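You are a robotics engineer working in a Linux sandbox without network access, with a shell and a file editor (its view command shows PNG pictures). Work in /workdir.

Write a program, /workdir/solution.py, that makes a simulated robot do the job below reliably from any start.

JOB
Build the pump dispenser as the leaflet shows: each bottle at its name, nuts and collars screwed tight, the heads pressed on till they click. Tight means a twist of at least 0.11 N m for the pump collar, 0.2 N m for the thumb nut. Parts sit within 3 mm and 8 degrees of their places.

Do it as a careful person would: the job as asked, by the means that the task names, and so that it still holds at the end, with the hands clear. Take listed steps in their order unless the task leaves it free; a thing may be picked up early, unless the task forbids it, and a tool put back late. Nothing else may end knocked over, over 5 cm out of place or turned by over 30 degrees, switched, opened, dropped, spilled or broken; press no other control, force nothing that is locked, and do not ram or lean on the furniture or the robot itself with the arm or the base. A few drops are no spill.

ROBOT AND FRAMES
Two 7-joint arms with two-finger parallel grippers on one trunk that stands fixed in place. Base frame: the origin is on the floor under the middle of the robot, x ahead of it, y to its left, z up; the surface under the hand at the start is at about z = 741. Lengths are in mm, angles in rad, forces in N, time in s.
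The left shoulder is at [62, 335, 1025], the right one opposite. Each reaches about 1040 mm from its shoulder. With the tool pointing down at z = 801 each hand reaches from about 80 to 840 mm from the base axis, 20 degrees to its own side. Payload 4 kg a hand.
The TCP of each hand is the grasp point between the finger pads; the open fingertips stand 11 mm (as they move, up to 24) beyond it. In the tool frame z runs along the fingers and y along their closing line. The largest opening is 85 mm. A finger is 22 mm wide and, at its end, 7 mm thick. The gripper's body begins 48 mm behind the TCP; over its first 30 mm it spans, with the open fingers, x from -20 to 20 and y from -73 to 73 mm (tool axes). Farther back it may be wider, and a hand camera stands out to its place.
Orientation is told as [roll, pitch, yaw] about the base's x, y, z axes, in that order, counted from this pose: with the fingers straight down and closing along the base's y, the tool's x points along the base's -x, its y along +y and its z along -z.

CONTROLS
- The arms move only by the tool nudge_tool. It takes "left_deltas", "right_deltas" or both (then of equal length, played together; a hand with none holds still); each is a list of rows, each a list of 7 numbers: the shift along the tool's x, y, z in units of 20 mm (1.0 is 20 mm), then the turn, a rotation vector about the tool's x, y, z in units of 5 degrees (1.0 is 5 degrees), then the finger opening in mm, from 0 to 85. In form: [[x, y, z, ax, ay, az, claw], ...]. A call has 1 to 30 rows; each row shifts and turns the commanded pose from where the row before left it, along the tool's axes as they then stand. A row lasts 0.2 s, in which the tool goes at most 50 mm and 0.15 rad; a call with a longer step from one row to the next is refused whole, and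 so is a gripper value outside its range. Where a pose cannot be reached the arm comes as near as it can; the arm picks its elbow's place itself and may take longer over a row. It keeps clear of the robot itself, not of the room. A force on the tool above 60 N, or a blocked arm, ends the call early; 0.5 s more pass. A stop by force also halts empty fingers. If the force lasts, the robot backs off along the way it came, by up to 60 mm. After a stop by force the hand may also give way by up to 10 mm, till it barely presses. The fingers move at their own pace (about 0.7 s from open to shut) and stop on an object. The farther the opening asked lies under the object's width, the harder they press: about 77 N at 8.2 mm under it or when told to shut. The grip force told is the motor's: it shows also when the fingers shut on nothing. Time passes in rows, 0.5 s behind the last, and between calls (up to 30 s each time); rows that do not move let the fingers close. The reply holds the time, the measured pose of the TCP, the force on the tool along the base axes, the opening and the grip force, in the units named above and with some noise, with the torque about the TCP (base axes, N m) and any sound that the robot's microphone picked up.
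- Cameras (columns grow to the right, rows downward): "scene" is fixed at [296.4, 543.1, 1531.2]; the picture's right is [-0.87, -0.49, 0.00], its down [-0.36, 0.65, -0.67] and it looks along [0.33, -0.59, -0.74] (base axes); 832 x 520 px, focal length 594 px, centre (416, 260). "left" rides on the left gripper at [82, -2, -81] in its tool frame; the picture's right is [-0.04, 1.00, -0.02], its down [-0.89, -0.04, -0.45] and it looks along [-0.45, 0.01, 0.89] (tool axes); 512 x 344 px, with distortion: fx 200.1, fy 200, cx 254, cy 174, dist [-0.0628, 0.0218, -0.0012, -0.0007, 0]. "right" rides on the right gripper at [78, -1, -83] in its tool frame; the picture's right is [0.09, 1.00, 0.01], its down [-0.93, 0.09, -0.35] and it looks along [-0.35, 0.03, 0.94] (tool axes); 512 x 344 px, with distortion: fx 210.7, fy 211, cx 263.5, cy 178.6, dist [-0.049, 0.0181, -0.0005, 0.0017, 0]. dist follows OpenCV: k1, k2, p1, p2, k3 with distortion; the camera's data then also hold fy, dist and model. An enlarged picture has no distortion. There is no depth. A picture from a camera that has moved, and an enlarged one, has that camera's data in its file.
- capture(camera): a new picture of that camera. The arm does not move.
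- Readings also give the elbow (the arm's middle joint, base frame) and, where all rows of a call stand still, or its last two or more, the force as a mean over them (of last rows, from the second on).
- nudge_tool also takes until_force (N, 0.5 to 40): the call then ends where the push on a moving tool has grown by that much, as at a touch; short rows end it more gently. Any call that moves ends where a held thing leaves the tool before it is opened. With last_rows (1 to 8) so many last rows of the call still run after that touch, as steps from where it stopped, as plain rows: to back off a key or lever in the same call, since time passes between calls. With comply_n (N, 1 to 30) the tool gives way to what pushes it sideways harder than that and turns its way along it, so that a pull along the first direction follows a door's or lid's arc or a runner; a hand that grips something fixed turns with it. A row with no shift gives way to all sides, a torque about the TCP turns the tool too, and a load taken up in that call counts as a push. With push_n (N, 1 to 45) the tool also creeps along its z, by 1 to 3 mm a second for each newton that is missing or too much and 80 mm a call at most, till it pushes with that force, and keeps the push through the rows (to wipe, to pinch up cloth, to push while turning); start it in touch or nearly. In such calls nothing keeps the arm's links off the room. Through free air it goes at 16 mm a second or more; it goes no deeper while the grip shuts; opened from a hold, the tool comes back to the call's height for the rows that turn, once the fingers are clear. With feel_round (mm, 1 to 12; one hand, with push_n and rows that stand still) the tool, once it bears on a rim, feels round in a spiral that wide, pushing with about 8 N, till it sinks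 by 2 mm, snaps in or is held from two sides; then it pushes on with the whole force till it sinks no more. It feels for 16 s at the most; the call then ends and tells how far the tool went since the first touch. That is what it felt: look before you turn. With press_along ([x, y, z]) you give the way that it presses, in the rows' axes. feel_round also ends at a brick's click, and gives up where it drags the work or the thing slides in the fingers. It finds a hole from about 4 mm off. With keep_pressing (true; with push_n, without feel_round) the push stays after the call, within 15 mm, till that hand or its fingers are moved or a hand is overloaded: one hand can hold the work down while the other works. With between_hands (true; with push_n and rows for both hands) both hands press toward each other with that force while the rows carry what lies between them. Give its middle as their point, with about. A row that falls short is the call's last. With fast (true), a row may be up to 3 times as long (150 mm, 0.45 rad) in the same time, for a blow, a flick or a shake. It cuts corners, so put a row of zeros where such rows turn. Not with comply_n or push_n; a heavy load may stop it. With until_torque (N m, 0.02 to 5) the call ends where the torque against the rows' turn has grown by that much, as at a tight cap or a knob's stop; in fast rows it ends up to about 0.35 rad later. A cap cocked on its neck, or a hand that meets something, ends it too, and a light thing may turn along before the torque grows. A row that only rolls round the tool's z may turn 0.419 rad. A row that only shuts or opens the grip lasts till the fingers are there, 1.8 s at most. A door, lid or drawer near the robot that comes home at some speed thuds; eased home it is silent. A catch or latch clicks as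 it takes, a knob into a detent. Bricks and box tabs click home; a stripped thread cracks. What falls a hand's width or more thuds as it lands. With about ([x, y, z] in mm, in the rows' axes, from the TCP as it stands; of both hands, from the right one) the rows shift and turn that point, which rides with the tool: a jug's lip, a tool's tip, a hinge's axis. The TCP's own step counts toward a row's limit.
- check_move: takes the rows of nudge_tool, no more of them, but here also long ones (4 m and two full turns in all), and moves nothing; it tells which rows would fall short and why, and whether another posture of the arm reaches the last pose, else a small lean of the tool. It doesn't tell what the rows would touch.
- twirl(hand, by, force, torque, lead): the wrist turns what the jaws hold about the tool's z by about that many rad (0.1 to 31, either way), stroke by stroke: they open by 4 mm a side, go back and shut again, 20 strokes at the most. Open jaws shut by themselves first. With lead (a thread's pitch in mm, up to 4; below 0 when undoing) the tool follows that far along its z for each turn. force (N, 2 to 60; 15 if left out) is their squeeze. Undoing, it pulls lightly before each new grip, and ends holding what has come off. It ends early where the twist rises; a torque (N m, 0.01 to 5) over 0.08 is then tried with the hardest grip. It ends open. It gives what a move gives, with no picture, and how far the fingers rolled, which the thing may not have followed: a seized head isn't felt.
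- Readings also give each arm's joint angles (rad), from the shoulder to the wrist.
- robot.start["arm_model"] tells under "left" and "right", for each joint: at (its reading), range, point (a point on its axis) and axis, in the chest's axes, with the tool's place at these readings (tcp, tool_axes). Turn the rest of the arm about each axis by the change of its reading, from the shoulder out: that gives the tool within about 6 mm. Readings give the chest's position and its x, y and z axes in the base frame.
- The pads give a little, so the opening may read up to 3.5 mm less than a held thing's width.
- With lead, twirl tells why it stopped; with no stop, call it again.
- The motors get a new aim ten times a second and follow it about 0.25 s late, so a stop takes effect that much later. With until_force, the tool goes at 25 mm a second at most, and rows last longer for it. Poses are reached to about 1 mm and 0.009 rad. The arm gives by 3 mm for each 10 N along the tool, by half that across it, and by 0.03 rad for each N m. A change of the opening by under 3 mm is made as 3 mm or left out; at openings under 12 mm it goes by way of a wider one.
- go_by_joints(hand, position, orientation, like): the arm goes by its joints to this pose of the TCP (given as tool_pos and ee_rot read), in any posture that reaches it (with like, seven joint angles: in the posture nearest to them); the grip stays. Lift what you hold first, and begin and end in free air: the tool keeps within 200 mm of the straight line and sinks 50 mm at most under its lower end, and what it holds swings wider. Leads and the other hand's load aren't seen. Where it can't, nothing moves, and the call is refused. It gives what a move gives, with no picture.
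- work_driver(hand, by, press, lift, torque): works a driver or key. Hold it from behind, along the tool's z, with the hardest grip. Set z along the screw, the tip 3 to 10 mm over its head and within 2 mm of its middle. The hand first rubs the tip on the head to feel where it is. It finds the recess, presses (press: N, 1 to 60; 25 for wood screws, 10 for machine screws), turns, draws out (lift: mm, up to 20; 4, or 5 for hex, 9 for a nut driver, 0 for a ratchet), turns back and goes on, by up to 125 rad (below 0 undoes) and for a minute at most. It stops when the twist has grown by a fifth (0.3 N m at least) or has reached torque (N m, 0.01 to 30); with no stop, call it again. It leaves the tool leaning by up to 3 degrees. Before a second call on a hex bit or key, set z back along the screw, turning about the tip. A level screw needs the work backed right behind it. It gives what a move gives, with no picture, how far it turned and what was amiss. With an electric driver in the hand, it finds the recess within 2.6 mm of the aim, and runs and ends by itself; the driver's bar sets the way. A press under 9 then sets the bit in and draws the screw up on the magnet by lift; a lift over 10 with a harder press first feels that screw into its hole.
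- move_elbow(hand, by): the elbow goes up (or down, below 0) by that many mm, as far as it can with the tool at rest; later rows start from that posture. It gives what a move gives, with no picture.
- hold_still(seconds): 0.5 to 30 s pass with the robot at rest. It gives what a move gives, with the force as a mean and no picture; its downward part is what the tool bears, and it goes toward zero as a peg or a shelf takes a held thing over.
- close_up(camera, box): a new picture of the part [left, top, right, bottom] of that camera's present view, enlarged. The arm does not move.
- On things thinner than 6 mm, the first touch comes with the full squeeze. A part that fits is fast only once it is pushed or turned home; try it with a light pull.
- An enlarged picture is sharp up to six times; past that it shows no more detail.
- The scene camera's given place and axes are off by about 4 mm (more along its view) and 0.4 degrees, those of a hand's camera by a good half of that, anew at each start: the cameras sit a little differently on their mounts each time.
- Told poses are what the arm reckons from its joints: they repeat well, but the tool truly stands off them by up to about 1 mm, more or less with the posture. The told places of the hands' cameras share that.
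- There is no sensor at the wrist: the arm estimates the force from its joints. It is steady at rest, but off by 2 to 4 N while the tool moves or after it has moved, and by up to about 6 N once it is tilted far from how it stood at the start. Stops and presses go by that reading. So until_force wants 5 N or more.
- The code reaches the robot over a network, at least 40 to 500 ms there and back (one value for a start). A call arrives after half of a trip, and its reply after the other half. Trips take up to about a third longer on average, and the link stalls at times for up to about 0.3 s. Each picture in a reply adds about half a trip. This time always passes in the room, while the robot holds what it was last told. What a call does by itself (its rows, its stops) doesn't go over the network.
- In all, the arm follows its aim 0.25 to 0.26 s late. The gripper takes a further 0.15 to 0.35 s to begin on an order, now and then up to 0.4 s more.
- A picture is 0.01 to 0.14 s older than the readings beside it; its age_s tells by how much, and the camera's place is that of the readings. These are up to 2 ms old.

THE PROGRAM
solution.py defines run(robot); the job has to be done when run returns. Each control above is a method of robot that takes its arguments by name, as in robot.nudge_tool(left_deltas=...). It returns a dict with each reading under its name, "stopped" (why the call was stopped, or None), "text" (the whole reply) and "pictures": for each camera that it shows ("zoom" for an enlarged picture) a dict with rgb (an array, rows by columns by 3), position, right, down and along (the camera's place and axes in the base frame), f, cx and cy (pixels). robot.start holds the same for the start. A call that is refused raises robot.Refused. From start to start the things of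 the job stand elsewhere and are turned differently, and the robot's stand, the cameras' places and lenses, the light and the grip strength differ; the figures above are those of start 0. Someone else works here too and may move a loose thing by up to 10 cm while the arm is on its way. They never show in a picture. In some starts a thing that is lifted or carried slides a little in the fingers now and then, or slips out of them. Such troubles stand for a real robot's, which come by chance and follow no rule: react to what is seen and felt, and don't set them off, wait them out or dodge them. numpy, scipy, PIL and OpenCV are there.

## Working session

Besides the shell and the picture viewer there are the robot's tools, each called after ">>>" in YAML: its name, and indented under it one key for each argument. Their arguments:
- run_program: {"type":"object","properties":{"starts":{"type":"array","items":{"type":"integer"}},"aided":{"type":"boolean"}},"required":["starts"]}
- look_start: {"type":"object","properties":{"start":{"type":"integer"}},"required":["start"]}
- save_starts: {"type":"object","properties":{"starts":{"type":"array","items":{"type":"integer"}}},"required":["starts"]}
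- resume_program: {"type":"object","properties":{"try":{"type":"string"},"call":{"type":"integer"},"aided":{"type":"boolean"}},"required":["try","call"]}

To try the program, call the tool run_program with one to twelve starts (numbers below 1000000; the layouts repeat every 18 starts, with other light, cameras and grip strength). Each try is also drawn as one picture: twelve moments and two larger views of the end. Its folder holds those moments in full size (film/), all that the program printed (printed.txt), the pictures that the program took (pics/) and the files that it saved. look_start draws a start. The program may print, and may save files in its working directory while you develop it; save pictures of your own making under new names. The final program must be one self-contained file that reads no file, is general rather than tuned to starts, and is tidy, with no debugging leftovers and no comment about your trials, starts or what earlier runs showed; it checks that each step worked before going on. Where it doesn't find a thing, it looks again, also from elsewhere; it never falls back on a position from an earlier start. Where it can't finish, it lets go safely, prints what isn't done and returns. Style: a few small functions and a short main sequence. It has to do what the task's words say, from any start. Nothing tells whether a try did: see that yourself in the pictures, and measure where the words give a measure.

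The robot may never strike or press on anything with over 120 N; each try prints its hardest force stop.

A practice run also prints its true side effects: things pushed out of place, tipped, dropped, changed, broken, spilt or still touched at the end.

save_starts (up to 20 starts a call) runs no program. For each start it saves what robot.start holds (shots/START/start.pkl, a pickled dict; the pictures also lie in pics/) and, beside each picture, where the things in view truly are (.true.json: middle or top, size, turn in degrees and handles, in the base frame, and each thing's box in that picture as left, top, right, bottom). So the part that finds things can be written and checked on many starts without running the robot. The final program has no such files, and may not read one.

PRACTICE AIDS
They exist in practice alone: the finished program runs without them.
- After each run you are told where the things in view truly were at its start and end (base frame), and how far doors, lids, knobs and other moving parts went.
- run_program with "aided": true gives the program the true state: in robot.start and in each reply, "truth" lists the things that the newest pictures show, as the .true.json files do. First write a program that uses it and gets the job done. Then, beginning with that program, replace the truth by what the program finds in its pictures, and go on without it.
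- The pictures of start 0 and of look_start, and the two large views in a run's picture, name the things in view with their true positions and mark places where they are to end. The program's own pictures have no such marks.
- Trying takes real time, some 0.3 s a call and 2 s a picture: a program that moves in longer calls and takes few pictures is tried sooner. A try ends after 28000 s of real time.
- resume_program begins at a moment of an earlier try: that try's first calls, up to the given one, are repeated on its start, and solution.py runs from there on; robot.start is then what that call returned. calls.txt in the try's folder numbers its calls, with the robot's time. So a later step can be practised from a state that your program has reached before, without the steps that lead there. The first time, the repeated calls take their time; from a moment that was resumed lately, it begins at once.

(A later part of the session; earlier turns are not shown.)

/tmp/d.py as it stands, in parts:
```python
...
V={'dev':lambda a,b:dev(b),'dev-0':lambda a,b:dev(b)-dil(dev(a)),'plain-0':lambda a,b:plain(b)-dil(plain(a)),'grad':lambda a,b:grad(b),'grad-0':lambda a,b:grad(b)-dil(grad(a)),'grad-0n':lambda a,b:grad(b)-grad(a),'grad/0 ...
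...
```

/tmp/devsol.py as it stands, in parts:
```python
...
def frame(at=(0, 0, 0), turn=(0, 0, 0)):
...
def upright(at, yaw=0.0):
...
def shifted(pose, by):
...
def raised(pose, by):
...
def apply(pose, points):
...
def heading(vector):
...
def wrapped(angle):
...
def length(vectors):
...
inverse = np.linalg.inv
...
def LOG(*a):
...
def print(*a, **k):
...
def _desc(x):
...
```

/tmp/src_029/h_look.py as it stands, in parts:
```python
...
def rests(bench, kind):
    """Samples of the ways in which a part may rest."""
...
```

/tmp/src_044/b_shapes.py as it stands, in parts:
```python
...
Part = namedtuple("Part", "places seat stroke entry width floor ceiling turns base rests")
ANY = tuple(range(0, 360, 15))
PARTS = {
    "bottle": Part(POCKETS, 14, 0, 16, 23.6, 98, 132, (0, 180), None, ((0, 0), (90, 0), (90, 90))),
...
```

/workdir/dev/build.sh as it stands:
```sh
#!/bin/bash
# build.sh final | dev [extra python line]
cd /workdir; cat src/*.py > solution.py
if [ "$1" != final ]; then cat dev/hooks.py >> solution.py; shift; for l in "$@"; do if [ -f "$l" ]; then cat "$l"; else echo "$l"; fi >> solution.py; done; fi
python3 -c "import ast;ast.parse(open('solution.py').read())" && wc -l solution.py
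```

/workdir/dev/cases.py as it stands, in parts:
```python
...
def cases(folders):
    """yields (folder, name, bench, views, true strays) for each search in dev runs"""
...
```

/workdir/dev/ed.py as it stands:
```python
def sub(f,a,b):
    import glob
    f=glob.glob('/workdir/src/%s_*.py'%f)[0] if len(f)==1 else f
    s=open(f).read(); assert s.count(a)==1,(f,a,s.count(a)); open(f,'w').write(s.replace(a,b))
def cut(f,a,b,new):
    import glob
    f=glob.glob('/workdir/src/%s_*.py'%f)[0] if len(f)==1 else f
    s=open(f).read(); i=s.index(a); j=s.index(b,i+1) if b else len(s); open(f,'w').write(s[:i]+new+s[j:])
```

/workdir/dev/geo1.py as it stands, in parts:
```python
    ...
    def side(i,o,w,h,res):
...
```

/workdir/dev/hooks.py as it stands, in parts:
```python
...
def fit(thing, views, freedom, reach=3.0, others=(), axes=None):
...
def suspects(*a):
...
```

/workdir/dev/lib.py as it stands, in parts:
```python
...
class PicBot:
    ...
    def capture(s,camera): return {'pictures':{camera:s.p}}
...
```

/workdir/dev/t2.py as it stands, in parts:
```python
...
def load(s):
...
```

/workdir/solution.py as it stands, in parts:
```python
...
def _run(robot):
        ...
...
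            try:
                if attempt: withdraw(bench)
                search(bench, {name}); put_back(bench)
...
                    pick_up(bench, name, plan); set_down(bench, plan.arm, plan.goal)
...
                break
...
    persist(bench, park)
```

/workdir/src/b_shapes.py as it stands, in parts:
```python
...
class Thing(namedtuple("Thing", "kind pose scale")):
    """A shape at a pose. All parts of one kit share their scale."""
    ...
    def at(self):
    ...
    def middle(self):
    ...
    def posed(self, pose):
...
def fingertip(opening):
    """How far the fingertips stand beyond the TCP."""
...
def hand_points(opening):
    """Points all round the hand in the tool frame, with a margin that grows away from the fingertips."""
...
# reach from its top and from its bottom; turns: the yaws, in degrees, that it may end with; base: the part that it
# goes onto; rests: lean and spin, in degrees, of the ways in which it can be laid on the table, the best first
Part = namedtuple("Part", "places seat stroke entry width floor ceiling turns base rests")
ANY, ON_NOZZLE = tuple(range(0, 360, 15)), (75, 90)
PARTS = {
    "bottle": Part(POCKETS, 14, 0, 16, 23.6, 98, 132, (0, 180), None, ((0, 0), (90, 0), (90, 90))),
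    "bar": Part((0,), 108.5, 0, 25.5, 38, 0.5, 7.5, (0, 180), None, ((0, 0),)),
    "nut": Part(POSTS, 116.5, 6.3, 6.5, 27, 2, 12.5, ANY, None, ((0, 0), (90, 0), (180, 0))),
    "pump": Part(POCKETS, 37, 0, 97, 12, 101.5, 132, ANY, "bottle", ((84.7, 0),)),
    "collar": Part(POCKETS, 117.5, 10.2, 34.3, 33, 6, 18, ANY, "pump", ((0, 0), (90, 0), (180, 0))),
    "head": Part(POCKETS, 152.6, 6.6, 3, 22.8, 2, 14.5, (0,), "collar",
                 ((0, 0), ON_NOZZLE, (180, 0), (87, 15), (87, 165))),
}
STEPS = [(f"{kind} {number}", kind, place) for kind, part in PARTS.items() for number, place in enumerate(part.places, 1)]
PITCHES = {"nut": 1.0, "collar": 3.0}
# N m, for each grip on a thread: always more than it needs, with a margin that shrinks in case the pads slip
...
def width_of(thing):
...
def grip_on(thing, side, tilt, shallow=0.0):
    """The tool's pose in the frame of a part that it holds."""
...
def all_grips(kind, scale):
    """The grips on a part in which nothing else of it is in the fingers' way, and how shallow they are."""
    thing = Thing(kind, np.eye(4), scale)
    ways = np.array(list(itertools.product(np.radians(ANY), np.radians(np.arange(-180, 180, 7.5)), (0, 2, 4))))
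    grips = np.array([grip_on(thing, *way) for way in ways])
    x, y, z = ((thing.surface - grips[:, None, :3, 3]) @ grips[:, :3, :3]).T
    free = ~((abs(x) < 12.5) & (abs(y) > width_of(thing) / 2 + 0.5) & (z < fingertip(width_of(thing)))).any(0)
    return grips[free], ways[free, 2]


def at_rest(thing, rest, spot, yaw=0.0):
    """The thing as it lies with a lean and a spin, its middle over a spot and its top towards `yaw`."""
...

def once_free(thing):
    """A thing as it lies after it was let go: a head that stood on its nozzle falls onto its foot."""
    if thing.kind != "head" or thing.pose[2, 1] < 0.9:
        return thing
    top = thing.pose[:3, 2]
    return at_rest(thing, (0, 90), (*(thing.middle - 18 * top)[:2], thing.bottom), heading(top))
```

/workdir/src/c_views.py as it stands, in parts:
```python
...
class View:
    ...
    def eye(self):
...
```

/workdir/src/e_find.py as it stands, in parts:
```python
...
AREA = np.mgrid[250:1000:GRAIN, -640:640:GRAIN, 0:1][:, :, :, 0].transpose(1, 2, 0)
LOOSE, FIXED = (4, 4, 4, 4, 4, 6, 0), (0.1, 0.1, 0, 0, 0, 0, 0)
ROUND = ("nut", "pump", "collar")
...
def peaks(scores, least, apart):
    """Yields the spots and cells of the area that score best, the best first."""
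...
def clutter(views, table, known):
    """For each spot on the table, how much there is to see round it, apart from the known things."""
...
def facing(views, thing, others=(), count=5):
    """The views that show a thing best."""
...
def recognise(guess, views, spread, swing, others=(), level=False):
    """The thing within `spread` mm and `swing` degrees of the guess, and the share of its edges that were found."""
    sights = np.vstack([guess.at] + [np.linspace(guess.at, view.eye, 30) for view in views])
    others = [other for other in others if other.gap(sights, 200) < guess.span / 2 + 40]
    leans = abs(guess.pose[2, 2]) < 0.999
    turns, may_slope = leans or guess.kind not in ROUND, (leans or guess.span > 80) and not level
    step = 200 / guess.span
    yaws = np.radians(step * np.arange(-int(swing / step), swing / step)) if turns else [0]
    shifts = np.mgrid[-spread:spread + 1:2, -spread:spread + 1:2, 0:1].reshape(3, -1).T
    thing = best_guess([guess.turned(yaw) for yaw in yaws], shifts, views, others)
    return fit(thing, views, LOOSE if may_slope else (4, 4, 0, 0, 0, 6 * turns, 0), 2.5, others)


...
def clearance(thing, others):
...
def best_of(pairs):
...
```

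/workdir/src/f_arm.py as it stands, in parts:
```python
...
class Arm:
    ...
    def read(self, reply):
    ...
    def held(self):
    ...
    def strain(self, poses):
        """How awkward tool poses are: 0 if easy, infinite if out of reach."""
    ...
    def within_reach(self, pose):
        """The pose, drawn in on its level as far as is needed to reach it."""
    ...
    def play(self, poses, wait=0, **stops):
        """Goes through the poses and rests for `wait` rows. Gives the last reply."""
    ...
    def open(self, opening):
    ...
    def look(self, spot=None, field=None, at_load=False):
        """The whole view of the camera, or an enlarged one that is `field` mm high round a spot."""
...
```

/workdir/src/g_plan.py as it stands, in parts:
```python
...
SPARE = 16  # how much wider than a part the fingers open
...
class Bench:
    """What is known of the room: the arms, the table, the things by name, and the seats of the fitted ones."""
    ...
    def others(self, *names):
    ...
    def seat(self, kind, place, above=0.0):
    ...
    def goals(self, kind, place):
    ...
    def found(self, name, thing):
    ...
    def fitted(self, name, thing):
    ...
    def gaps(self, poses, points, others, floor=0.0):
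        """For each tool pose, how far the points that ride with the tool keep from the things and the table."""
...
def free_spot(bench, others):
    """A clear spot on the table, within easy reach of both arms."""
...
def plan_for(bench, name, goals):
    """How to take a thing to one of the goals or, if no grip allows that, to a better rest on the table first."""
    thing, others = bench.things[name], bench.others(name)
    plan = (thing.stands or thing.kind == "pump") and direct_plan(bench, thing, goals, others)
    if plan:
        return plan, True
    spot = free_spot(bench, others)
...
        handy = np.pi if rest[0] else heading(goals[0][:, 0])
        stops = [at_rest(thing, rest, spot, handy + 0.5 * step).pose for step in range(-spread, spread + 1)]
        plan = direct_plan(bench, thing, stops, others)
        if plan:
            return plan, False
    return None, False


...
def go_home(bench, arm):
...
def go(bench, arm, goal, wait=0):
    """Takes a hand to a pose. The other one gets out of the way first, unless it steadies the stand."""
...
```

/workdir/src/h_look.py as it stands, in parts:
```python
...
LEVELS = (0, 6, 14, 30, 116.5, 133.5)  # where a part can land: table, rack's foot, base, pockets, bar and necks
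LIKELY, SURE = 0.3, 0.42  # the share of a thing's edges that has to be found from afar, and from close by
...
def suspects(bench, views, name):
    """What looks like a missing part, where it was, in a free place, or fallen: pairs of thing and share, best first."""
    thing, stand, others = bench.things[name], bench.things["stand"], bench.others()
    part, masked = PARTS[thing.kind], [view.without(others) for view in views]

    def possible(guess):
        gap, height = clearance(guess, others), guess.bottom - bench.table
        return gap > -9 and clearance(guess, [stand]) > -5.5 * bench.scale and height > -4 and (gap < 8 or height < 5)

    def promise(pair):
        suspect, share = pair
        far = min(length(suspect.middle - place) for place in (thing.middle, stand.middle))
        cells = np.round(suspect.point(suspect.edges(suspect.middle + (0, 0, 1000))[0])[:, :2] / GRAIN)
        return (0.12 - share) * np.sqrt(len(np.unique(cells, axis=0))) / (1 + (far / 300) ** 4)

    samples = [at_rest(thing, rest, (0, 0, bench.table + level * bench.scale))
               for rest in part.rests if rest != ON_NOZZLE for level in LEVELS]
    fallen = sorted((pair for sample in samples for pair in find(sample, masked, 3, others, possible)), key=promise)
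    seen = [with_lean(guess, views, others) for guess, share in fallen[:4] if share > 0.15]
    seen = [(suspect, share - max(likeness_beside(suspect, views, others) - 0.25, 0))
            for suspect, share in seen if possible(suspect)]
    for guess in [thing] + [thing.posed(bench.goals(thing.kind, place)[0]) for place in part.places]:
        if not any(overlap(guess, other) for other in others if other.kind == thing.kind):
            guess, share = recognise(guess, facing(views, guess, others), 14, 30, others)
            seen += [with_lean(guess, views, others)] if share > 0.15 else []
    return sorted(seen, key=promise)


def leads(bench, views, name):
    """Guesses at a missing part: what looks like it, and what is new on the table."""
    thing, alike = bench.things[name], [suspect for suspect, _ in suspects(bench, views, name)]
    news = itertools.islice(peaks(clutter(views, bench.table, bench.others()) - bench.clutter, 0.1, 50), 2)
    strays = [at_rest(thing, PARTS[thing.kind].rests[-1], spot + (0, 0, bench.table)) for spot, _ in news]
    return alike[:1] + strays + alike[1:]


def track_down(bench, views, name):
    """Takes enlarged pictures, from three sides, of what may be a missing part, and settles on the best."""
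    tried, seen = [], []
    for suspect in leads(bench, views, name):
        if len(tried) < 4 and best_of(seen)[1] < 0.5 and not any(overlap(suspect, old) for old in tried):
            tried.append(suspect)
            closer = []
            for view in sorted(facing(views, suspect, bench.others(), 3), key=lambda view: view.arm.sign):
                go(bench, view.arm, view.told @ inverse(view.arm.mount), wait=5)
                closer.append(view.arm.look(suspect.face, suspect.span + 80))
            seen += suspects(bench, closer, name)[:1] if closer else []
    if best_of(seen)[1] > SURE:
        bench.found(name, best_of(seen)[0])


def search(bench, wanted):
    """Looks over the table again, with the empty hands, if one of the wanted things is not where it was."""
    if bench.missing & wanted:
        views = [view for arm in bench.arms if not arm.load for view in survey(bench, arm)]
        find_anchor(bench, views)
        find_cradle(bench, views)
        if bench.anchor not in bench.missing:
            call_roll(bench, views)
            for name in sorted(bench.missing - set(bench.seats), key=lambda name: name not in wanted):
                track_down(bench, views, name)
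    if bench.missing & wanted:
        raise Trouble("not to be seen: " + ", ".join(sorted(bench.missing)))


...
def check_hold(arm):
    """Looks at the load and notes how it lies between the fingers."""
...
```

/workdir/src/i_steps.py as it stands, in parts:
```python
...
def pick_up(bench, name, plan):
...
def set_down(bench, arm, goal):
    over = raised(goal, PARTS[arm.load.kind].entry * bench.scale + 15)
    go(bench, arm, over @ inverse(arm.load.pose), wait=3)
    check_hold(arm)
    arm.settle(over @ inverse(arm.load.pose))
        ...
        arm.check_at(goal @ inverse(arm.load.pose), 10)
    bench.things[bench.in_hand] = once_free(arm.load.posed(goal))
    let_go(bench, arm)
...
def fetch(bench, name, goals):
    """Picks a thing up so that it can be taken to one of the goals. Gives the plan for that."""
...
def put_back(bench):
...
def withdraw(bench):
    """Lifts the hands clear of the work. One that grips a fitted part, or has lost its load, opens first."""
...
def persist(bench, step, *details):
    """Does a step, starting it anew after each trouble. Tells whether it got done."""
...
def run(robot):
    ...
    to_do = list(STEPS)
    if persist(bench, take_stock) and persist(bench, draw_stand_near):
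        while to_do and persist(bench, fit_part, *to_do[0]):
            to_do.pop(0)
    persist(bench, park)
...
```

```bash
cd /workdir && cat > dev/x_flip.py <<'EOF'
# dev only: lay a head on its side or upside down on purpose, then fetch it
MAX_TROUBLES = 999
def _run(robot):
    rng = np.random.default_rng(int(robot.start['left_tool_pos'][0] * 10)); t0 = time.time()
    bench = Bench(robot); persist(bench, take_stock); name = min(('head 1', 'head 2', 'head 3'), key=lambda n: length(bench.things[n].at[:2] - (500, 0))); part = PARTS['head']
    def truth(label):
        T = robot.capture(camera='scene')['truth']; t = min((t for t in T if 'head' in t['name']), key=lambda t: length(t['centre'] - bench.things[name].middle))
        yaw = np.radians(t['yaw']); p = upright(t['centre'], yaw) @ frame(turn=(np.pi * (t['tilt'] > 90), 0, 0)) @ frame(np.multiply((0, 12.25, -8), bench.scale))
        LOG('CASE', label, 'tilt', t['tilt'], 'yaw', t['yaw'], 'at', p[:3, 3], 'believed', _desc(bench.things[name]), 'off in own frame', apply(inverse(bench.things[name].pose), p[:3, 3]))
        return t, p
    global set_down
    _sd = set_down
    def set_down(bench, arm, goal): _sd(bench, arm, goal); truth('set down lean %.0f' % np.degrees(np.arccos(np.clip(goal[2, 2], -1, 1))))
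    for k in range(20):
        if time.time() - t0 > 1300: break
        for attempt in range(3):
            try:
                if attempt: withdraw(bench)
                search(bench, {name}); put_back(bench)
                if k % 3 == 2 and bench.things[name].lean > 3:
                    PARTS['head'] = part._replace(rests=part.rests[3:]); plan = plan_for(bench, name, bench.goals('head', 0))[0]; PARTS['head'] = part
                    pick_up(bench, name, plan); set_down(bench, plan.arm, plan.goal)
                plan = fetch(bench, name, bench.goals('head', 0)); arm = plan.arm; check_hold(arm); LOG('DONE', attempt)
                # tumble it over, nozzle first
                spot = free_spot(bench, bench.others()) + (0, 0, 0); best = None
                for lean in (115, 105, 95, 85):
                    for yaw in np.radians(ANY):
                        for spin in (90, 45, 135, 0, 180, -45, -135, -90):
                            pose = raised(at_rest(bench.things[name], (lean, spin), spot, yaw).pose, 55) @ inverse(arm.load.pose)
                            c = arm.strain(pose) + rng.uniform(0, .5)
                            if np.isfinite(c) and (not best or c < best[0]) and bench.gaps([pose], hand_points(40), bench.others())[0] > 15: best = c, pose
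                go(bench, arm, arm.within_reach(shifted(arm.pose, spot + (0, 0, rng.uniform(70, 110)) - arm.pose[:3, 3]))); bench.things[name] = arm.held
                bench.in_hand = None; arm.open(40); arm.play([], wait=3); go_home(bench, arm)
                t, p = truth('dropped')
                if t['tilt'] in (0, 180): bench.things[name] = bench.things[name].posed(p); bench.things[name] = bench.things[name].posed(raised(p, bench.table - bench.things[name].bottom))
                else: bench.missing.add(name)
                break
            except (Trouble, ValueError, robot.Refused) as e: LOG('Trouble', e)
        else: LOG('GAVE UP'); break
    persist(bench, park)
EOF
python3 - <<'EOF'
s=open('/workdir/dev/x_flip.py').read()
i=s.index("                # tumble it over"); j=s.index("                t, p = truth('dropped')")
s=s[:i]+'''                spot = free_spot(bench, bench.others()) + (0, 0, rng.uniform(100, 150)); way = np.array([0, 35 * rng.choice([-1, 1]), 0])
                go(bench, arm, arm.within_reach(shifted(arm.pose, spot - 4 * way - arm.pose[:3, 3]))); bench.things[name] = arm.held.posed(shifted(arm.held.pose, 4 * way))
                row = (arm.pose[:3, :3].T @ way / 20).tolist() + [0, 0, 0]
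                bench.in_hand = arm.load = None; arm.claw = 31; arm.read(robot.nudge_tool(**{arm.side + '_deltas': [row + [31]] * 4})); arm.play([], wait=3); go_home(bench, arm)
'''+s[j:]
open('/workdir/dev/x_flip.py','w').write(s)
EOF
dev/build.sh dev dev/x_flip.py
```

```text
1972 solution.py
```

>>> run_program:
  starts: [1011,1002]
  aided: true

```text
start 1011: the program ran to its end; ended at 906 s after 363 calls; force stops 0; side effects: none; picture: runs/050_start1011/film.png
truly, at the start (base frame, mm): dispenser stand middle [720.0, -82.0, 804.0], turned -100.0 degrees; shampoo refill bottle middle [647.0, 239.0, 799.0], turned -68.0 degrees; dip tube pump middle [765.0, -317.0, 815.0], turned 87.0 degrees; conditioner refill bottle middle [741.0, 176.0, 799.0], turned 75.0 degrees; dip tube pump middle [766.0, -368.0, 815.0], turned 14.0 degrees; body wash refill bottle middle [816.0, 130.0, 799.0], turned 91.0 degrees; dip tube pump middle [767.0, -419.0, 815.0], turned -177.0 degrees; locking bar middle [532.0, 168.0, 751.0], turned -90.0 degrees; pump collar middle [680.0, 124.0, 747.0], turned -61.0 degrees; pump head middle [520.0, -368.0, 744.0], turned -100.0 degrees; pump collar middle [680.0, -275.0, 747.0], turned -107.0 degrees; pump head middle [519.0, -314.0, 744.0], turned -72.0 degrees; pump collar middle [675.0, -406.0, 747.0], turned -95.0 degrees; pump head middle [642.0, 37.0, 744.0], turned 88.0 degrees; thumb nut middle [486.0, -113.0, 743.0], turned -84.0 degrees; thumb nut middle [581.0, -201.0, 743.0], turned -87.0 degrees
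truly, at the end (base frame, mm): dispenser stand middle [720.0, -82.0, 804.0], turned -100.0 degrees; shampoo refill bottle middle [647.0, 239.0, 799.0], turned -68.0 degrees; dip tube pump middle [765.0, -317.0, 815.0], turned 87.0 degrees; conditioner refill bottle middle [741.0, 176.0, 799.0], turned 75.0 degrees; dip tube pump middle [766.0, -368.0, 815.0], turned 14.0 degrees; body wash refill bottle middle [816.0, 130.0, 799.0], turned 91.0 degrees; dip tube pump middle [767.0, -419.0, 815.0], turned -177.0 degrees; locking bar middle [532.0, 168.0, 751.0], turned -90.0 degrees; pump collar middle [680.0, 124.0, 747.0], turned -61.0 degrees; pump head middle [520.0, -368.0, 744.0], turned -100.0 degrees; pump collar middle [680.0, -275.0, 747.0], turned -107.0 degrees; pump head middle [519.0, -314.0, 744.0], turned -72.0 degrees; pump collar middle [675.0, -406.0, 747.0], turned -95.0 degrees; pump head middle [619.0, 29.0, 745.0], turned -136.0 degrees; thumb nut middle [486.0, -113.0, 743.0], turned -84.0 degrees; thumb nut middle [581.0, -201.0, 743.0], turned -87.0 degrees

start 1002: the program ran to its end; ended at 774 s after 252 calls; force stops 0; side effects: none; picture: runs/050_start1002/film.png
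truly, at the start (base frame, mm): dispenser stand middle [712.0, 81.0, 795.0], turned -101.0 degrees; shampoo refill bottle middle [595.0, 439.0, 790.0], turned -135.0 degrees; dip tube pump middle [852.0, -134.0, 804.0], turned -19.0 degrees; conditioner refill bottle middle [692.0, 411.0, 790.0], turned -96.0 degrees; dip tube pump middle [848.0, -181.0, 804.0], turned 128.0 degrees; body wash refill bottle middle [724.0, 267.0, 790.0], turned -43.0 degrees; dip tube pump middle [843.0, -228.0, 804.0], turned -163.0 degrees; locking bar middle [503.0, 249.0, 743.0], turned 59.0 degrees; pump collar middle [742.0, -224.0, 742.0], turned -96.0 degrees; pump head middle [731.0, -164.0, 739.0], turned 127.0 degrees; pump collar middle [568.0, -77.0, 742.0], turned -87.0 degrees; pump head middle [621.0, 240.0, 739.0], turned -80.0 degrees; pump collar middle [676.0, -203.0, 742.0], turned -88.0 degrees; pump head middle [453.0, -165.0, 739.0], turned -106.0 degrees; thumb nut middle [613.0, 299.0, 738.0], turned -63.0 degrees; thumb nut middle [468.0, -95.0, 738.0], turned -64.0 degrees
truly, at the end (base frame, mm): dispenser stand middle [712.0, 81.0, 795.0], turned -101.0 degrees; dip tube pump middle [852.0, -134.0, 804.0], turned -19.0 degrees; conditioner refill bottle middle [692.0, 411.0, 790.0], turned -96.0 degrees; dip tube pump middle [848.0, -181.0, 804.0], turned 128.0 degrees; body wash refill bottle middle [724.0, 267.0, 790.0], turned -43.0 degrees; dip tube pump middle [843.0, -228.0, 804.0], turned -163.0 degrees; locking bar middle [503.0, 249.0, 743.0], turned 59.0 degrees; pump collar middle [742.0, -224.0, 742.0], turned -96.0 degrees; pump head middle [731.0, -164.0, 739.0], turned 127.0 degrees; pump collar middle [568.0, -77.0, 742.0], turned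 -87.0 degrees; pump head middle [621.0, 240.0, 739.0], turned -80.0 degrees; pump collar middle [676.0, -203.0, 742.0], turned -88.0 degrees; pump head middle [593.0, -23.0, 739.0], turned -58.0 degrees; thumb nut middle [613.0, 299.0, 738.0], turned -63.0 degrees; thumb nut middle [468.0, -95.0, 738.0], turned -64.0 degrees; bar rest middle [518.0, 237.0, 738.0], turned -92.0 degrees
```

```bash
cd /workdir; for d in 050_start1011 050_start1002; do echo $d; grep -E "CASE|PICK_UP|DONE|GAVE|Trouble|RAKE|END|TRACK| ! " runs/$d/log.txt | cut -c1-190; done
```

```text
050_start1011
   0    0.0    ! UNFOLD left [0.792, 0.314, 0.042, 1.475, -0.014, 1.353, 2.391]
  21   46.6    ! UNFOLD right [0.016, 0.182, 0.52, 1.733, -0.093, 1.25, 0.529]
  42   87.5 PICK_UP head 1 right side-120 tilt-7
  53  132.5 DONE 0
  58  144.5 CASE dropped tilt 85 yaw -66.0 at [500.9 -16.7 736.5] believed head@[578.2 -58.6 820.6] y87.4 l0.1 off in own frame [ 38.3  79.2 -84.1]
  95  215.5 TRACK_DOWN head 1
 101  259.1 PICK_UP head 1 left side-30 tilt53
 120  322.2 CASE set down lean 0 tilt 0 yaw -67.0 at [580.  -56.9 735.5] believed head@[580.  -60.  735.5] y-71.3 l0.0 off in own frame [-2.9  0.9 -0. ]
 120  322.2 PICK_UP head 1 right side120 tilt7
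 132  342.5 DONE 0
 137  354.4 CASE dropped tilt 180 yaw -107.0 at [491.6  20.8 752.5] believed head@[581.6 -57.2 845.2] y-65.2 l0.0 off in own frame [-108.6  -49.   -92.7]
 137  354.4 PICK_UP head 1 left side15 tilt-128
 153  381.4 CASE set down lean 87 tilt 85 yaw 14.0 at [588.9 -47.4 736.5] believed head@[580.  -60.  747.9] y-94.1 l87.0 off in own frame [ -8.3 -10.4  -5.3]
 153  381.4 PICK_UP head 1 left side15 tilt-128
 172  410.6 CASE set down lean 180 tilt 180 yaw 82.0 at [578.9 -58.8 752.5] believed head@[580. -60. 744.] y85.9 l180.0 off in own frame [ 1.1 -1.2  0. ]
 172  410.6 PICK_UP head 1 left side-90 tilt-180
 173  418.5    ! UNFOLD left [-1.349, 0.489, -1.372, 1.698, 0.487, 1.365, -0.106]
 191  448.2 CASE set down lean 180 tilt 180 yaw 30.0 at [579.5 -60.2 752.5] believed head@[580. -60. 744.] y28.6 l180.0 off in own frame [-0.6 -0.   0. ]
 191  448.2 PICK_UP head 1 right side105 tilt-120
 208  479.6 CASE set down lean 75 tilt 180 yaw -8.0 at [589.2  18.1 752.5] believed head@[581.2 -42.7 735.5] y-4.1 l0.0 off in own frame [ 3.6 61.2 17. ]
 208  479.6 PICK_UP head 1 right side90 tilt7
 210  483.2 Trouble the head 1 is not where it was
 249  559.3 TRACK_DOWN head 1
 255  603.0 PICK_UP head 1 left side-15 tilt142
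 274  667.6 CASE set down lean 87 tilt 85 yaw -49.0 at [579.8 -42.5 736.5] believed head@[580.  -60.  747.9] y-122.7 l87.0 off in own frame [  7.8 -12.1  -6.7]
 274  667.6 PICK_UP head 1 left side165 tilt-128
 290  697.7 CASE set down lean 180 tilt 180 yaw 34.0 at [579.3 -58.8 752.5] believed head@[580. -60. 744.] y28.6 l180.0 off in own frame [-0.1 -1.4  0. ]
 290  697.7 PICK_UP head 1 right side105 tilt-120
 309  732.1 CASE set down lean 75 tilt 85 yaw -136.0 at [628.   19.7 736.5] believed head@[581.2 -42.7 735.5] y-4.1 l0.0 off in own frame [42.3 65.5  1. ]
 309  732.1 PICK_UP head 1 right side90 tilt7
 311  735.8 Trouble the head 1 is not where it was
 350  811.9 TRACK_DOWN head 1
 357  859.4 PICK_UP head 1 right side-150 tilt82
 360  898.6 Trouble the head 1 is not where it was
 360  898.6 GAVE UP
 363  906.0 END real 928
050_start1002
   0    0.0    ! UNFOLD left [-0.009, 0.305, -0.618, 1.475, 0.176, 1.419, 2.525]
  21   50.1    ! UNFOLD right [-0.846, 0.211, -0.517, 1.707, 0.106, 1.251, 0.305]
  42   97.0 PICK_UP head 2 left side60 tilt7
  50  146.0 Trouble the head is no longer held
  89  229.4 TRACK_DOWN head 2
  95  271.5 PICK_UP head 2 left side60 tilt7
 107  319.9 DONE 1
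 109  325.8    ! nudge_tool None ['heard: thud']
 112  333.1 CASE dropped tilt 180 yaw -159.0 at [590.7  32.2 746.8] believed head@[521.7  17.2 821.4] y-106.5 l0.0 off in own frame [-34.1  61.8 -74.5]
 112  333.1 PICK_UP head 2 left side105 tilt-120
 132  377.2 CASE set down lean 75 tilt 180 yaw -99.0 at [588.1  44.9 746.8] believed head@[535.3  28.3 732.2] y-61.4 l0.0 off in own frame [10.8 54.3 14.7]
 132  377.2 PICK_UP head 2 left side60 tilt7
 134  381.5 Trouble the head 2 is not where it was
 172  464.3 TRACK_DOWN head 2
 179  511.1 PICK_UP head 2 right side75 tilt-120
 199  588.6 CASE set down lean 75 tilt 86 yaw -58.0 at [603.2 -16.6 731.2] believed head@[535.3  11.7 732.2] y-118.6 l0.0 off in own frame [-7.7 73.2 -1. ]
 199  588.6 PICK_UP head 2 left side90 tilt7
 202  598.7 Trouble the head 2 is not where it was
 240  681.0 TRACK_DOWN head 2
 247  730.9 PICK_UP head 2 left side75 tilt7
 249  765.0 Trouble the head 2 is not where it was
 249  765.0 GAVE UP
 252  773.5 END real 815
```

```bash
cd /workdir; awk '$1>=101 && $1<=120' runs/050_start1011/log.txt | grep -v "see head.*share 0.[0-3]" | cut -c1-200 | tail -12; awk '$1>=357 && $1<=360' runs/050_start1011/log.txt | cut -c1-200 | tail -8;  awk '$1>=247 && $1<=249' runs/050_start1002/log.txt | cut -c1-250 | tail -8; awk '$1>=42 && $1<=52' runs/050_start1002/log.txt | cut -c1-250 | tail -12; python3 dev/mont.py /tmp/a.png 3 1 $(ls runs/050_start1011/dbg/* | awk -F/ '{n=substr($4,1,4)+0} (n>=102&&n<=120)||(n>=358&&n<=360)') runs/050_start1002/dbg/0249* runs/050_start1002/dbg/004[3-6]*
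```

```text
 101  259.1    suspects 36s head@[497.4 -31.1 747.4] y-137.2 l84.8 0.51 | head@[497.8 -31.1 747.7] y-138.7 l86.3 0.50 | head@[499.8 -33.3 735.5] y-135.4 l0.0 0.38 |
 101  259.1 PICK_UP head 1 left side-30 tilt53
 104  298.6    see head@[499.9 -30.4 745.5] y-137.8 l83.4 moved [ 2.6  0.7 -2.2] -5.8 share 0.79
 106  302.3    feel False off [ 0.3 -0.4  0.4] push -0.5
 109  306.1    shut 24.3 at [487.8 -45.7 765.2] roll 1.1
 112  309.1 SET_DOWN left
 114  314.3    hand head shift [-0.4  1.1  0. ] turn [ 0.   0.  -7.9] share 0.49
 114  314.3       true in tool [ -3.1 -12.6   8.9] yaw -4 tilt 7
 117  319.0    feel False off [0.  0.6 3.9] push 3.8
 120  322.2 CASE set down lean 0 tilt 0 yaw -67.0 at [580.  -56.9 735.5] believed head@[580.  -60.  735.5] y-71.3 l0.0 off in own frame [-2.9  0.9 -0. ]
 120  322.2 PICK_UP head 1 right side120 tilt7
 357  859.4    see head@[567.2 -44.7 735.5] y-32.3 l0.0 moved [-14.  -2.   0.] -28.2 share 0.00
 357  859.4    suspects 30s head@[566.8  93.3 750.1] y14.2 l91.5 0.67 | head@[562.1 103.5 752.3] y-165.7 l89.3 0.53 | head@[567.3  83.3 753.1] y-165.4 l89.7 0.50 |
 357  859.4 PICK_UP head 1 right side-150 tilt82
 360  898.6    see head@[563.3 101.4 748. ] y3.4 l93.2 moved [-3.7  9.7 -1.8] -17.1 share 0.27
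 360  898.6 Trouble the head 1 is not where it was
 360  898.6 GAVE UP
 360  898.6 PARK
 360  898.6 WITHDRAW
 247  730.9    suspects 31s head@[575.7 -75.6 731.9] y-73.0 l6.7 0.53 | head@[589.9 -12.6 744.7] y-161.0 l85.2 0.44 | head@[590.2  -9.2 732.2] y10.6 l0.0 0.34 |
 247  730.9 PICK_UP head 2 left side75 tilt7
 249  765.0    see head@[572.7 -77.  732.2] y-73.9 l11.1 moved [-2.9 -1.5  0.3] -0.9 share 0.38
 249  765.0 Trouble the head 2 is not where it was
 249  765.0 GAVE UP
 249  765.0 PARK
 249  765.0 WITHDRAW
  42   97.0    find pump top@[ 844.4 -227.6  744. ] y-107.3 l0.0 0.57 | pump top@[ 848.8 -180.6  744. ] y107.2 l0.0 0.51 | pump top@[ 853.1 -133.6  744. ] y89.3 l0.0 0.46 | pump top@[693.7 411.3 744. ] y134.1 l0.0 0.23 |
  42   97.0    find bottle@[690.6 410.3 732.2] y-99.9 l0.0 0.74 | bottle@[723.  265.7 732.2] y136.9 l0.0 0.74 | bottle@[594.5 437.8 732.2] y45.5 l0.0 0.69 | bottle@[ 852.3 -131.8  732.2] y-90.8 l0.0 0.27 |
  42   97.0    find nut@[611.9 298.5 732.2] y0.0 l0.0 0.81 | nut@[468.6 -94.8 732.2] y0.0 l0.0 0.78 | nut@[ 747.1 -224.6  732.2] y0.0 l0.0 0.33 | nut@[ 719.9 -172.7  732.2] y0.0 l0.0 0.32 |
  42   97.0    find collar@[ 743.3 -223.3  732.2] y0.0 l0.0 0.82 | collar@[ 676.8 -202.6  732.2] y0.0 l0.0 0.79 | collar@[567.8 -76.1 732.2] y0.0 l0.0 0.76 | collar@[ 468.6 -170.4  732.2] y0.0 l0.0 0.29 |
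  42   97.0    find head top@[ 720.5 -170.8  732.2] y125.9 l0.0 0.58 | head top@[631.8 241.8 732.2] y-83.4 l0.0 0.56 | head top@[ 465.  -167.7  732.2] y-106.7 l0.0 0.54 | head top@[535.7 141.6 732.2] y-82.5 l0.0 0.30 |
  42   97.0 PICK_UP head 2 left side60 tilt7
  45  137.1    see head@[ 463.8 -168.3  732.2] y-107.1 l0.0 moved [-1.2 -0.6  0. ] -0.4 share 0.83
  47  141.6    feel False off [ 0.4 -0.2  0.6] push 2.3
  49  144.9    shut 0.0 at [ 462.6 -166.9  759.3] roll -0.2
  50  146.0 Trouble the head is no longer held
  50  146.0 WITHDRAW
  52  149.4 SURVEY left
```

View /tmp/a.png

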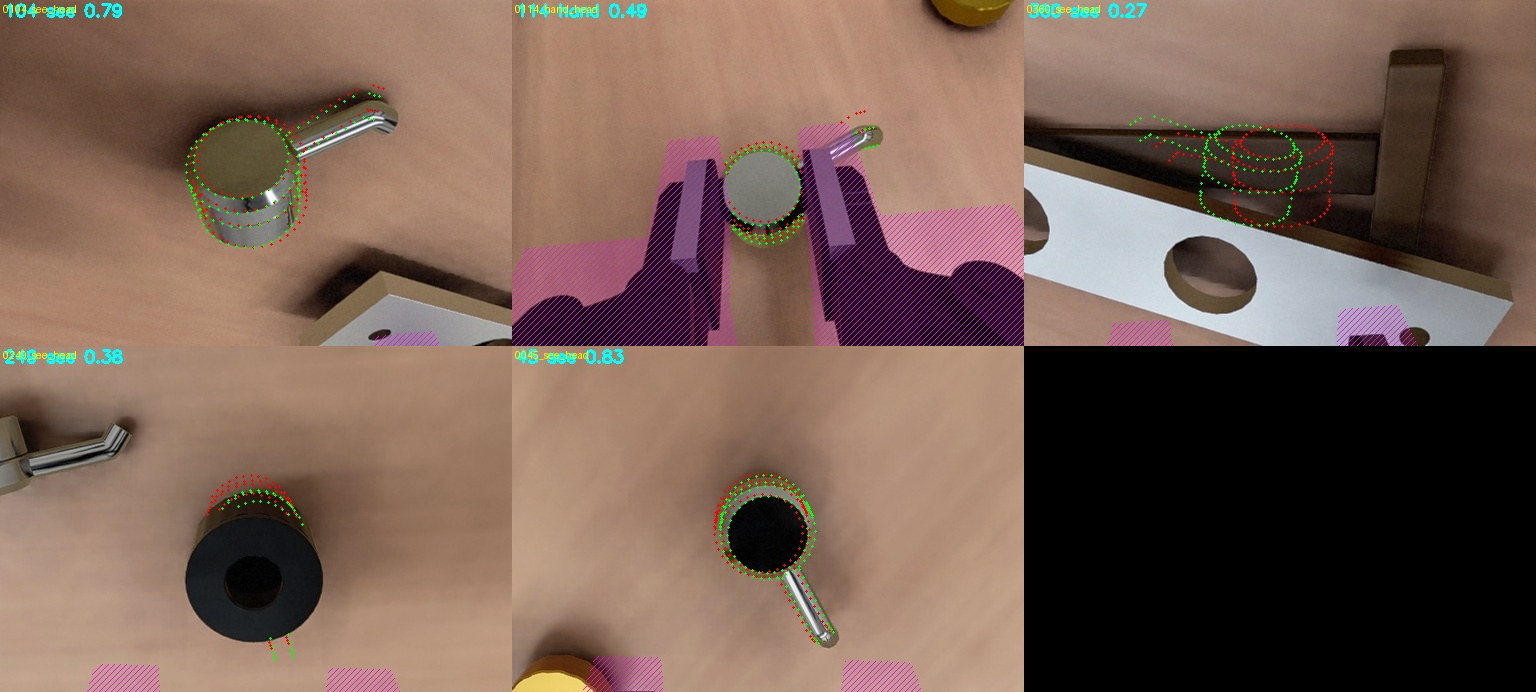

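```bash
cd /workdir && cat >> /tmp/d.py <<'EOF'
print()
for name,m0,m,true in C:
    s=(V['grad-0'](m0,m)*12).astype('f4'); s0=s.copy(); print(name.split(' ',1)[1],' '.join('%s%.2f'%('*'*any(length(p[:2]-t['centre'][:2])<max(t['size'])/2+15 for t in true),s0[c]) for p,c in itertools.islice(peaks(s,0,50),3)),end=' | ')
EOF
python3 /tmp/d.py | tail -1
python3 - <<'EOF'
exec(open('dev/ed.py').read())
sub('b','''ANY, ON_NOZZLE = tuple(range(0, 360, 15)), (75, 90)
''','''ANY = tuple(range(0, 360, 15))
''')
sub('b','''"collar",
                 ((0, 0), ON_NOZZLE, (180, 0), (87, 15), (87, 165))),''','''"collar", ((0, 0), (85, 15), (85, 165), (180, 0))),''')
cut('b','def once_free','','')
sub('h','''    samples = [at_rest(thing, rest, (0, 0, bench.table + level * bench.scale))
               for rest in part.rests if rest != ON_NOZZLE for level in LEVELS]
''','''    samples = [at_rest(thing, rest, (0, 0, bench.table + level * bench.scale)) for rest in part.rests for level in LEVELS]
''')
sub('i','once_free(arm.load.posed(goal))','arm.load.posed(goal)')
EOF
tail -c 300 src/b_shapes.py
cat > /tmp/c.py <<'EOF'
exec(open('/workdir/dev/lib.py').read())
for k in (.926,1.0,1.07):
  th=at_rest(Thing('head',np.eye(4),k),(85,15),np.zeros(3)); G,S=all_grips('head',k); print(k,th.middle)
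  for g,s in zip(G,S):
    tilt=np.degrees(np.arctan2(g[2,0],-g[2,2])); side=np.degrees(wrapped(heading(g[:,1])+np.pi/2)); p=th.pose@g
    gap=apply(p,hand_points(width_of(th)+SPARE))[:,2].min()
    if 0<tilt<=90 and gap>-3 and abs(p[2,1])<.6:
        line=apply(inverse(g),np.outer(np.arange(0,14.1,.5)*k,(0,0,1))); cover=(abs(line[:,0])<11)&(line[:,2]<fingertip(width_of(th)))
        print('  side %.0f tilt %.0f sh %d  gap %.1f y %.2f cover %.1f depth %.1f'%(side,tilt,s,gap,p[2,1],cover.sum()/2,fingertip(width_of(th))-line[:,2].min()))
EOF
python3 /tmp/c.py
```

```text
head *1.42 0.49 0.48 | head *1.04 0.47 0.38 | head *1.21 0.44 0.37 | pump 1 0.67 0.59 0.51 | pump 2 *1.71 *1.48 0.61 | pump 3 0.60 0.58 0.55 | collar 1 *1.52 0.64 0.56 | collar 2 *1.51 0.44 0.29 | collar 3 *1.17 0.78 0.62 | head 1 *1.99 0.64 0.56 | head 2 *1.68 0.68 0.47 | head 3 *1.69 *0.92 0.67 | pump 1 0.38 0.31 0.31 | pump 1 *1.61 *1.16 *0.33 | pump 2 *1.69 *1.51 *0.94 | pump 3 *1.81 *1.55 *0.59 | head 3 *0.90 0.47 0.35 | head 3 *1.06 0.35 0.31 | collar 3 *1.27 0.57 0.57 | head 1 *1.28 0.94 0.86 | nut 2 *1.50 0.29 0.28 | nut 2 *1.13 0.73 0.49 | nut 1 *1.49 0.54 0.43 | head 2 *1.13 0.65 0.21 | nut 1 *1.12 0.56 0.45 | nut 1 *1.00 0.85 0.73 | bottle 3 *1.11 0.84 0.50 | collar 3 *1.16 0.46 0.45 |  lean and a spin, its middle over a spot and its top towards `yaw`."""
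    lean, spin = np.radians(rest)
    thing = thing.posed(upright((0, 0, 0), yaw) @ frame(turn=(0, lean, 0)) @ upright((0, 0, 0), spin))
    return thing.posed(shifted(thing.pose, spot - np.r_[thing.middle[:2], thing.bottom]))


0.926 [ 0.   0.  11.1]
  side -45 tilt 82 sh 4  gap -2.6 y 0.50 cover 11.5 depth 1.9
  side -30 tilt 45 sh 4  gap -2.6 y 0.26 cover 2.5 depth 1.4
  side -30 tilt 53 sh 4  gap -1.5 y 0.26 cover 2.5 depth 1.2
  side -30 tilt 60 sh 2  gap -2.1 y 0.26 cover 7.5 depth 3.3
  side -30 tilt 60 sh 4  gap -0.3 y 0.26 cover 3.0 depth 1.3
  side -30 tilt 68 sh 2  gap -0.9 y 0.26 cover 10.0 depth 3.5
  side -30 tilt 68 sh 4  gap 0.9 y 0.26 cover 4.5 depth 1.5
  side -30 tilt 75 sh 2  gap 0.3 y 0.26 cover 11.5 depth 3.7
  side -30 tilt 75 sh 4  gap 2.2 y 0.26 cover 7.5 depth 1.7
  side -30 tilt 82 sh 2  gap 1.6 y 0.26 cover 11.5 depth 3.9
  side -30 tilt 82 sh 4  gap 3.6 y 0.26 cover 11.5 depth 1.9
  side -30 tilt 90 sh 2  gap 1.1 y 0.26 cover 12.0 depth 4.0
  side -30 tilt 90 sh 4  gap 3.0 y 0.26 cover 12.0 depth 2.0
1.0 [ 0.  0. 12.]
  side -45 tilt 82 sh 4  gap -2.1 y 0.50 cover 11.5 depth 2.0
  side -45 tilt 90 sh 4  gap -2.8 y 0.50 cover 12.0 depth 2.0
  side -30 tilt 45 sh 4  gap -1.9 y 0.26 cover 3.0 depth 2.0
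  side -30 tilt 53 sh 4  gap -0.8 y 0.26 cover 3.0 depth 1.8
  side -30 tilt 60 sh 2  gap -1.3 y 0.26 cover 7.5 depth 3.7
  side -30 tilt 60 sh 4  gap 0.4 y 0.26 cover 3.5 depth 1.7
  side -30 tilt 68 sh 2  gap -0.2 y 0.26 cover 10.0 depth 3.8
  side -30 tilt 68 sh 4  gap 1.7 y 0.26 cover 5.0 depth 1.8
  side -30 tilt 75 sh 2  gap 1.1 y 0.26 cover 11.5 depth 4.0
  side -30 tilt 75 sh 4  gap 3.0 y 0.26 cover 8.0 depth 2.0
  side -30 tilt 82 sh 2  gap 2.4 y 0.26 cover 11.5 depth 4.0
  side -30 tilt 82 sh 4  gap 4.3 y 0.26 cover 11.5 depth 2.0
  side -30 tilt 90 sh 2  gap 1.8 y 0.26 cover 12.0 depth 4.0
  side -30 tilt 90 sh 4  gap 3.7 y 0.26 cover 12.0 depth 2.0
1.07 [ 0.   0.  12.8]
  side -45 tilt 75 sh 4  gap -2.7 y 0.50 cover 8.0 depth 2.2
  side -45 tilt 82 sh 4  gap -1.5 y 0.50 cover 11.5 depth 2.2
  side -45 tilt 90 sh 4  gap -2.2 y 0.50 cover 12.0 depth 2.0
  side -30 tilt 45 sh 4  gap -1.2 y 0.26 cover 3.5 depth 2.6
  side -30 tilt 53 sh 4  gap -0.1 y 0.26 cover 4.0 depth 2.3
  side -30 tilt 60 sh 2  gap -0.6 y 0.26 cover 8.0 depth 4.2
  side -30 tilt 60 sh 4  gap 1.1 y 0.26 cover 4.5 depth 2.2
  side -30 tilt 68 sh 2  gap 0.6 y 0.26 cover 10.5 depth 4.1
  side -30 tilt 68 sh 4  gap 2.4 y 0.26 cover 5.5 depth 2.1
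  side -30 tilt 75 sh 2  gap 1.8 y 0.26 cover 11.5 depth 4.2
  side -30 tilt 75 sh 4  gap 3.7 y 0.26 cover 8.0 depth 2.2
  side -30 tilt 82 sh 2  gap 3.1 y 0.26 cover 11.5 depth 4.2
  side -30 tilt 82 sh 4  gap 5.0 y 0.26 cover 11.5 depth 2.2
  side -30 tilt 90 sh 2  gap 2.5 y 0.26 cover 12.0 depth 4.0
  side -30 tilt 90 sh 4  gap 4.5 y 0.26 cover 12.0 depth 2.0
```

```bash
cd /workdir && python3 - <<'EOF'
exec(open('dev/ed.py').read())
sub('b','''in which it can be laid on the table, the best first
''','''in which it can lie on the table
''')
sub('b','''PITCHES = {"nut"''','''# the nozzle of a lying head bars the grips that would stand it up fully; from these rests it tips the rest of the way
NEARLY_UPRIGHT = {"head": ((20, 30), (20, 150))}
PITCHES = {"nut"''')
sub('b','''    grips = np.array([grip_on(thing, *way) for way in ways])
''','''    ways = ways[(ways[:, 2] < 4) | (abs(np.cos(ways[:, 1])) > 0.75)]
    grips = np.array([grip_on(thing, *way) for way in ways])
''')
sub('g','''    spot = free_spot(bench, others)
    for rest, spread in itertools.product(PARTS[thing.kind].rests, (1, 3, 6)):
        handy = np.pi if rest[0] else heading(goals[0][:, 0])
''','''    spot, rests = free_spot(bench, others), sorted(PARTS[thing.kind].rests + NEARLY_UPRIGHT.get(thing.kind, ()))
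    for rest, spread in itertools.product(rests, (1, 3)):
        handy = np.pi * (rest[0] > 45) if rest[0] else heading(goals[0][:, 0])
''')
sub('i','''        set_down(bench, plan.arm, plan.goal)
    raise Trouble''','''        set_down(bench, plan.arm, plan.goal)
        thing = bench.things[name]
        if thing.stands:
            bench.things[name] = thing.posed(upright((*thing.at[:2], bench.table), thing.yaw))
    raise Trouble''')
sub('e','''    return fit(thing, views, LOOSE if may_slope else (4, 4, 0, 0, 0, 6 * turns, 0), 2.5, others)''','''    may_rise = may_slope and (len(views) > 1 or guess.span > 80)
    return fit(thing, views, (4, 4, 4 * may_rise, 4 * may_slope, 4 * may_slope, 6 * turns, 0), 2.5, others)''')
sub('e','''LOOSE, FIXED = (4, 4, 4, 4, 4, 6, 0), (0.1, 0.1, 0, 0, 0, 0, 0)''','''FIXED = (0.1, 0.1, 0, 0, 0, 0, 0)''')
cut('h','def leads(','def search(','''def leads(bench, views, name):
    """Yields guesses at a missing part: first what is new on the table, then what looks like the part."""
    thing, news = bench.things[name], clutter(views, bench.table, bench.others()) - bench.clutter
    for spot, _ in itertools.islice(peaks(news, 0.7, 70), 2):
        yield at_rest(thing, PARTS[thing.kind].rests[-1], spot + (0, 0, bench.table))
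    for suspect, _ in suspects(bench, views, name):
        yield suspect


def track_down(bench, views, name):
    """Takes enlarged pictures, from three sides, of what may be a missing part, and settles on the best."""
    tried, seen = [], []
    for lead in leads(bench, views, name):
        if all(length(lead.middle - old) > 15 for old in tried):
            tried.append(lead.middle)
            closer = []
            for view in sorted(facing(views, lead, bench.others(), 3), key=lambda view: view.arm.sign):
                go(bench, view.arm, view.told @ inverse(view.arm.mount), wait=5)
                closer.append(view.arm.look(lead.face, lead.span + 80))
            there = suspects(bench, closer, name) if closer else []
            seen += [pair for pair in there if length(pair[0].middle - lead.middle) < lead.span / 2 + 20][:1]
        if len(tried) > 4 or best_of(seen)[1] > 0.5:
            break
    if best_of(seen)[1] > SURE:
        bench.found(name, best_of(seen)[0])


''')
sub('h','''        gap, height = clearance(guess, others), guess.bottom - bench.table
''','''        if any(other.gap(guess.middle[None]) < 0 for other in others if other is not stand):
            return False
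        gap, height = clearance(guess, others), guess.bottom - bench.table
''')
EOF
grep -n "LOOSE" src/* dev/hooks.py
cat > /tmp/c.py <<'EOF'
exec(open('/workdir/dev/cases.py').read())
for folder in ('049_start1011','049_start1005'):
  d,name,b,views,true=next(cases(folder)); b.missing=set()
  for n,k,p in STEPS[:-3]: b.fitted(n,b.things[n].posed(b.seat(k,p)))
  rng=np.random.default_rng(0)
  for i in range(8):
    rest=[(180,0),(180,0),(85,15),(85,165)][i%4]; b.things[name]=at_rest(b.things[name],rest,(rng.uniform(330,620),rng.uniform(-250,400),b.table),rng.uniform(-3,3)); t0=time.time(); s=''
    for k in range(5):
        th=b.things[name]; plan,direct=plan_for(b,name,b.goals('head',0))
        if not plan: s+='NONE'; break
        tl=lambda p:np.degrees(np.arccos(-p[2,2])); g=plan.grip
        line=apply(inverse(g),np.outer(np.arange(0,14.1,.5)*b.scale,(0,0,1))); cover=(abs(line[:,0])<11)&(line[:,2]<fingertip(width_of(th)))
        s+='l%.0f %s t%.0f,%.0f s%.1f,%.1f side%.0f c%.1f d%.1f > '%(np.degrees(th.lean),plan.arm.side[0],tl(th.pose@plan.grip),tl(plan.goal@plan.grip),plan.arm.strain(th.pose@plan.grip),plan.arm.strain(plan.goal@plan.grip),np.degrees(wrapped(heading(g[:,1])+np.pi/2)),cover.sum()/2,fingertip(width_of(th))-line[:,2].min()) if not direct else 'OK'
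        if direct: break
        th=th.posed(plan.goal); b.things[name]=th.posed(upright((*th.at[:2],b.table),th.yaw)) if th.stands else th
    print(s,'%.0fs'%(time.time()-t0),flush=True)
EOF
python3 /tmp/c.py
```

```text
l180 l t60,35 s0.9,0.1 side165 c10.5 d5.4 > l85 l t18,55 s0.5,1.1 side-30 c11.5 d4.1 > OK 1s
l180 r t60,35 s1.6,0.1 side165 c10.5 d5.4 > l85 l t18,55 s1.0,1.1 side-30 c11.5 d4.1 > OK 1s
l85 l t18,55 s0.0,1.1 side-30 c11.5 d4.1 > OK 1s
l85 l t18,55 s1.6,1.1 side-150 c11.5 d4.1 > OK 0s
l180 l t52,43 s1.2,0.1 side165 c9.5 d5.8 > l85 l t18,55 s0.5,1.1 side-30 c11.5 d4.1 > OK 1s
l180 l t60,35 s1.4,0.1 side165 c10.5 d5.4 > l85 l t18,55 s0.5,1.1 side-30 c11.5 d4.1 > OK 1s
l85 l t18,55 s0.5,1.1 side-30 c11.5 d4.1 > OK 1s
l85 r t18,55 s0.0,1.1 side-150 c11.5 d4.1 > OK 0s
l180 l t60,35 s0.9,0.2 side165 c10.0 d4.5 > l85 l t15,63 s1.2,0.9 side-30 c11.5 d3.9 > OK 1s
l180 r t60,35 s1.6,0.1 side165 c10.0 d4.5 > l85 l t15,63 s0.8,0.9 side-30 c11.5 d3.9 > OK 1s
l85 l t15,63 s0.0,0.9 side-30 c11.5 d3.9 > OK 1s
l85 l t15,63 s1.4,0.9 side-150 c11.5 d3.9 > OK 1s
l180 r t60,35 s1.0,0.1 side165 c10.0 d4.5 > l85 l t15,63 s0.8,0.9 side-30 c11.5 d3.9 > OK 1s
l180 l t38,57 s0.0,0.8 side-15 c5.0 d3.6 > l85 l t15,63 s1.2,0.9 side-30 c11.5 d3.9 > OK 1s
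l85 l t15,63 s0.6,0.9 side-30 c11.5 d3.9 > OK 1s
l85 l t15,63 s0.3,0.9 side-150 c11.5 d3.9 > OK 1s
```

```bash
cd /workdir; python3 - <<'EOF'
s=open('/workdir/dev/x_flip.py').read()
i=s.index("                if k % 3 == 2"); j=s.index("                plan = fetch(")
s=s[:i]+s[j:]
s=s.replace("if t['tilt'] in (0, 180):","if t['tilt'] == 0 or t['tilt'] == 180 and k % 2:").replace("> 1300","> 2000")
s=s.replace("    def truth(label):","    persist(bench, draw_stand_near)\n    for step in STEPS[:4]: persist(bench, fit_part, *step)\n    def truth(label):")
open('/workdir/dev/x_flip.py','w').write(s)
EOF
dev/build.sh dev dev/x_flip.py
```

```text
1974 solution.py
```

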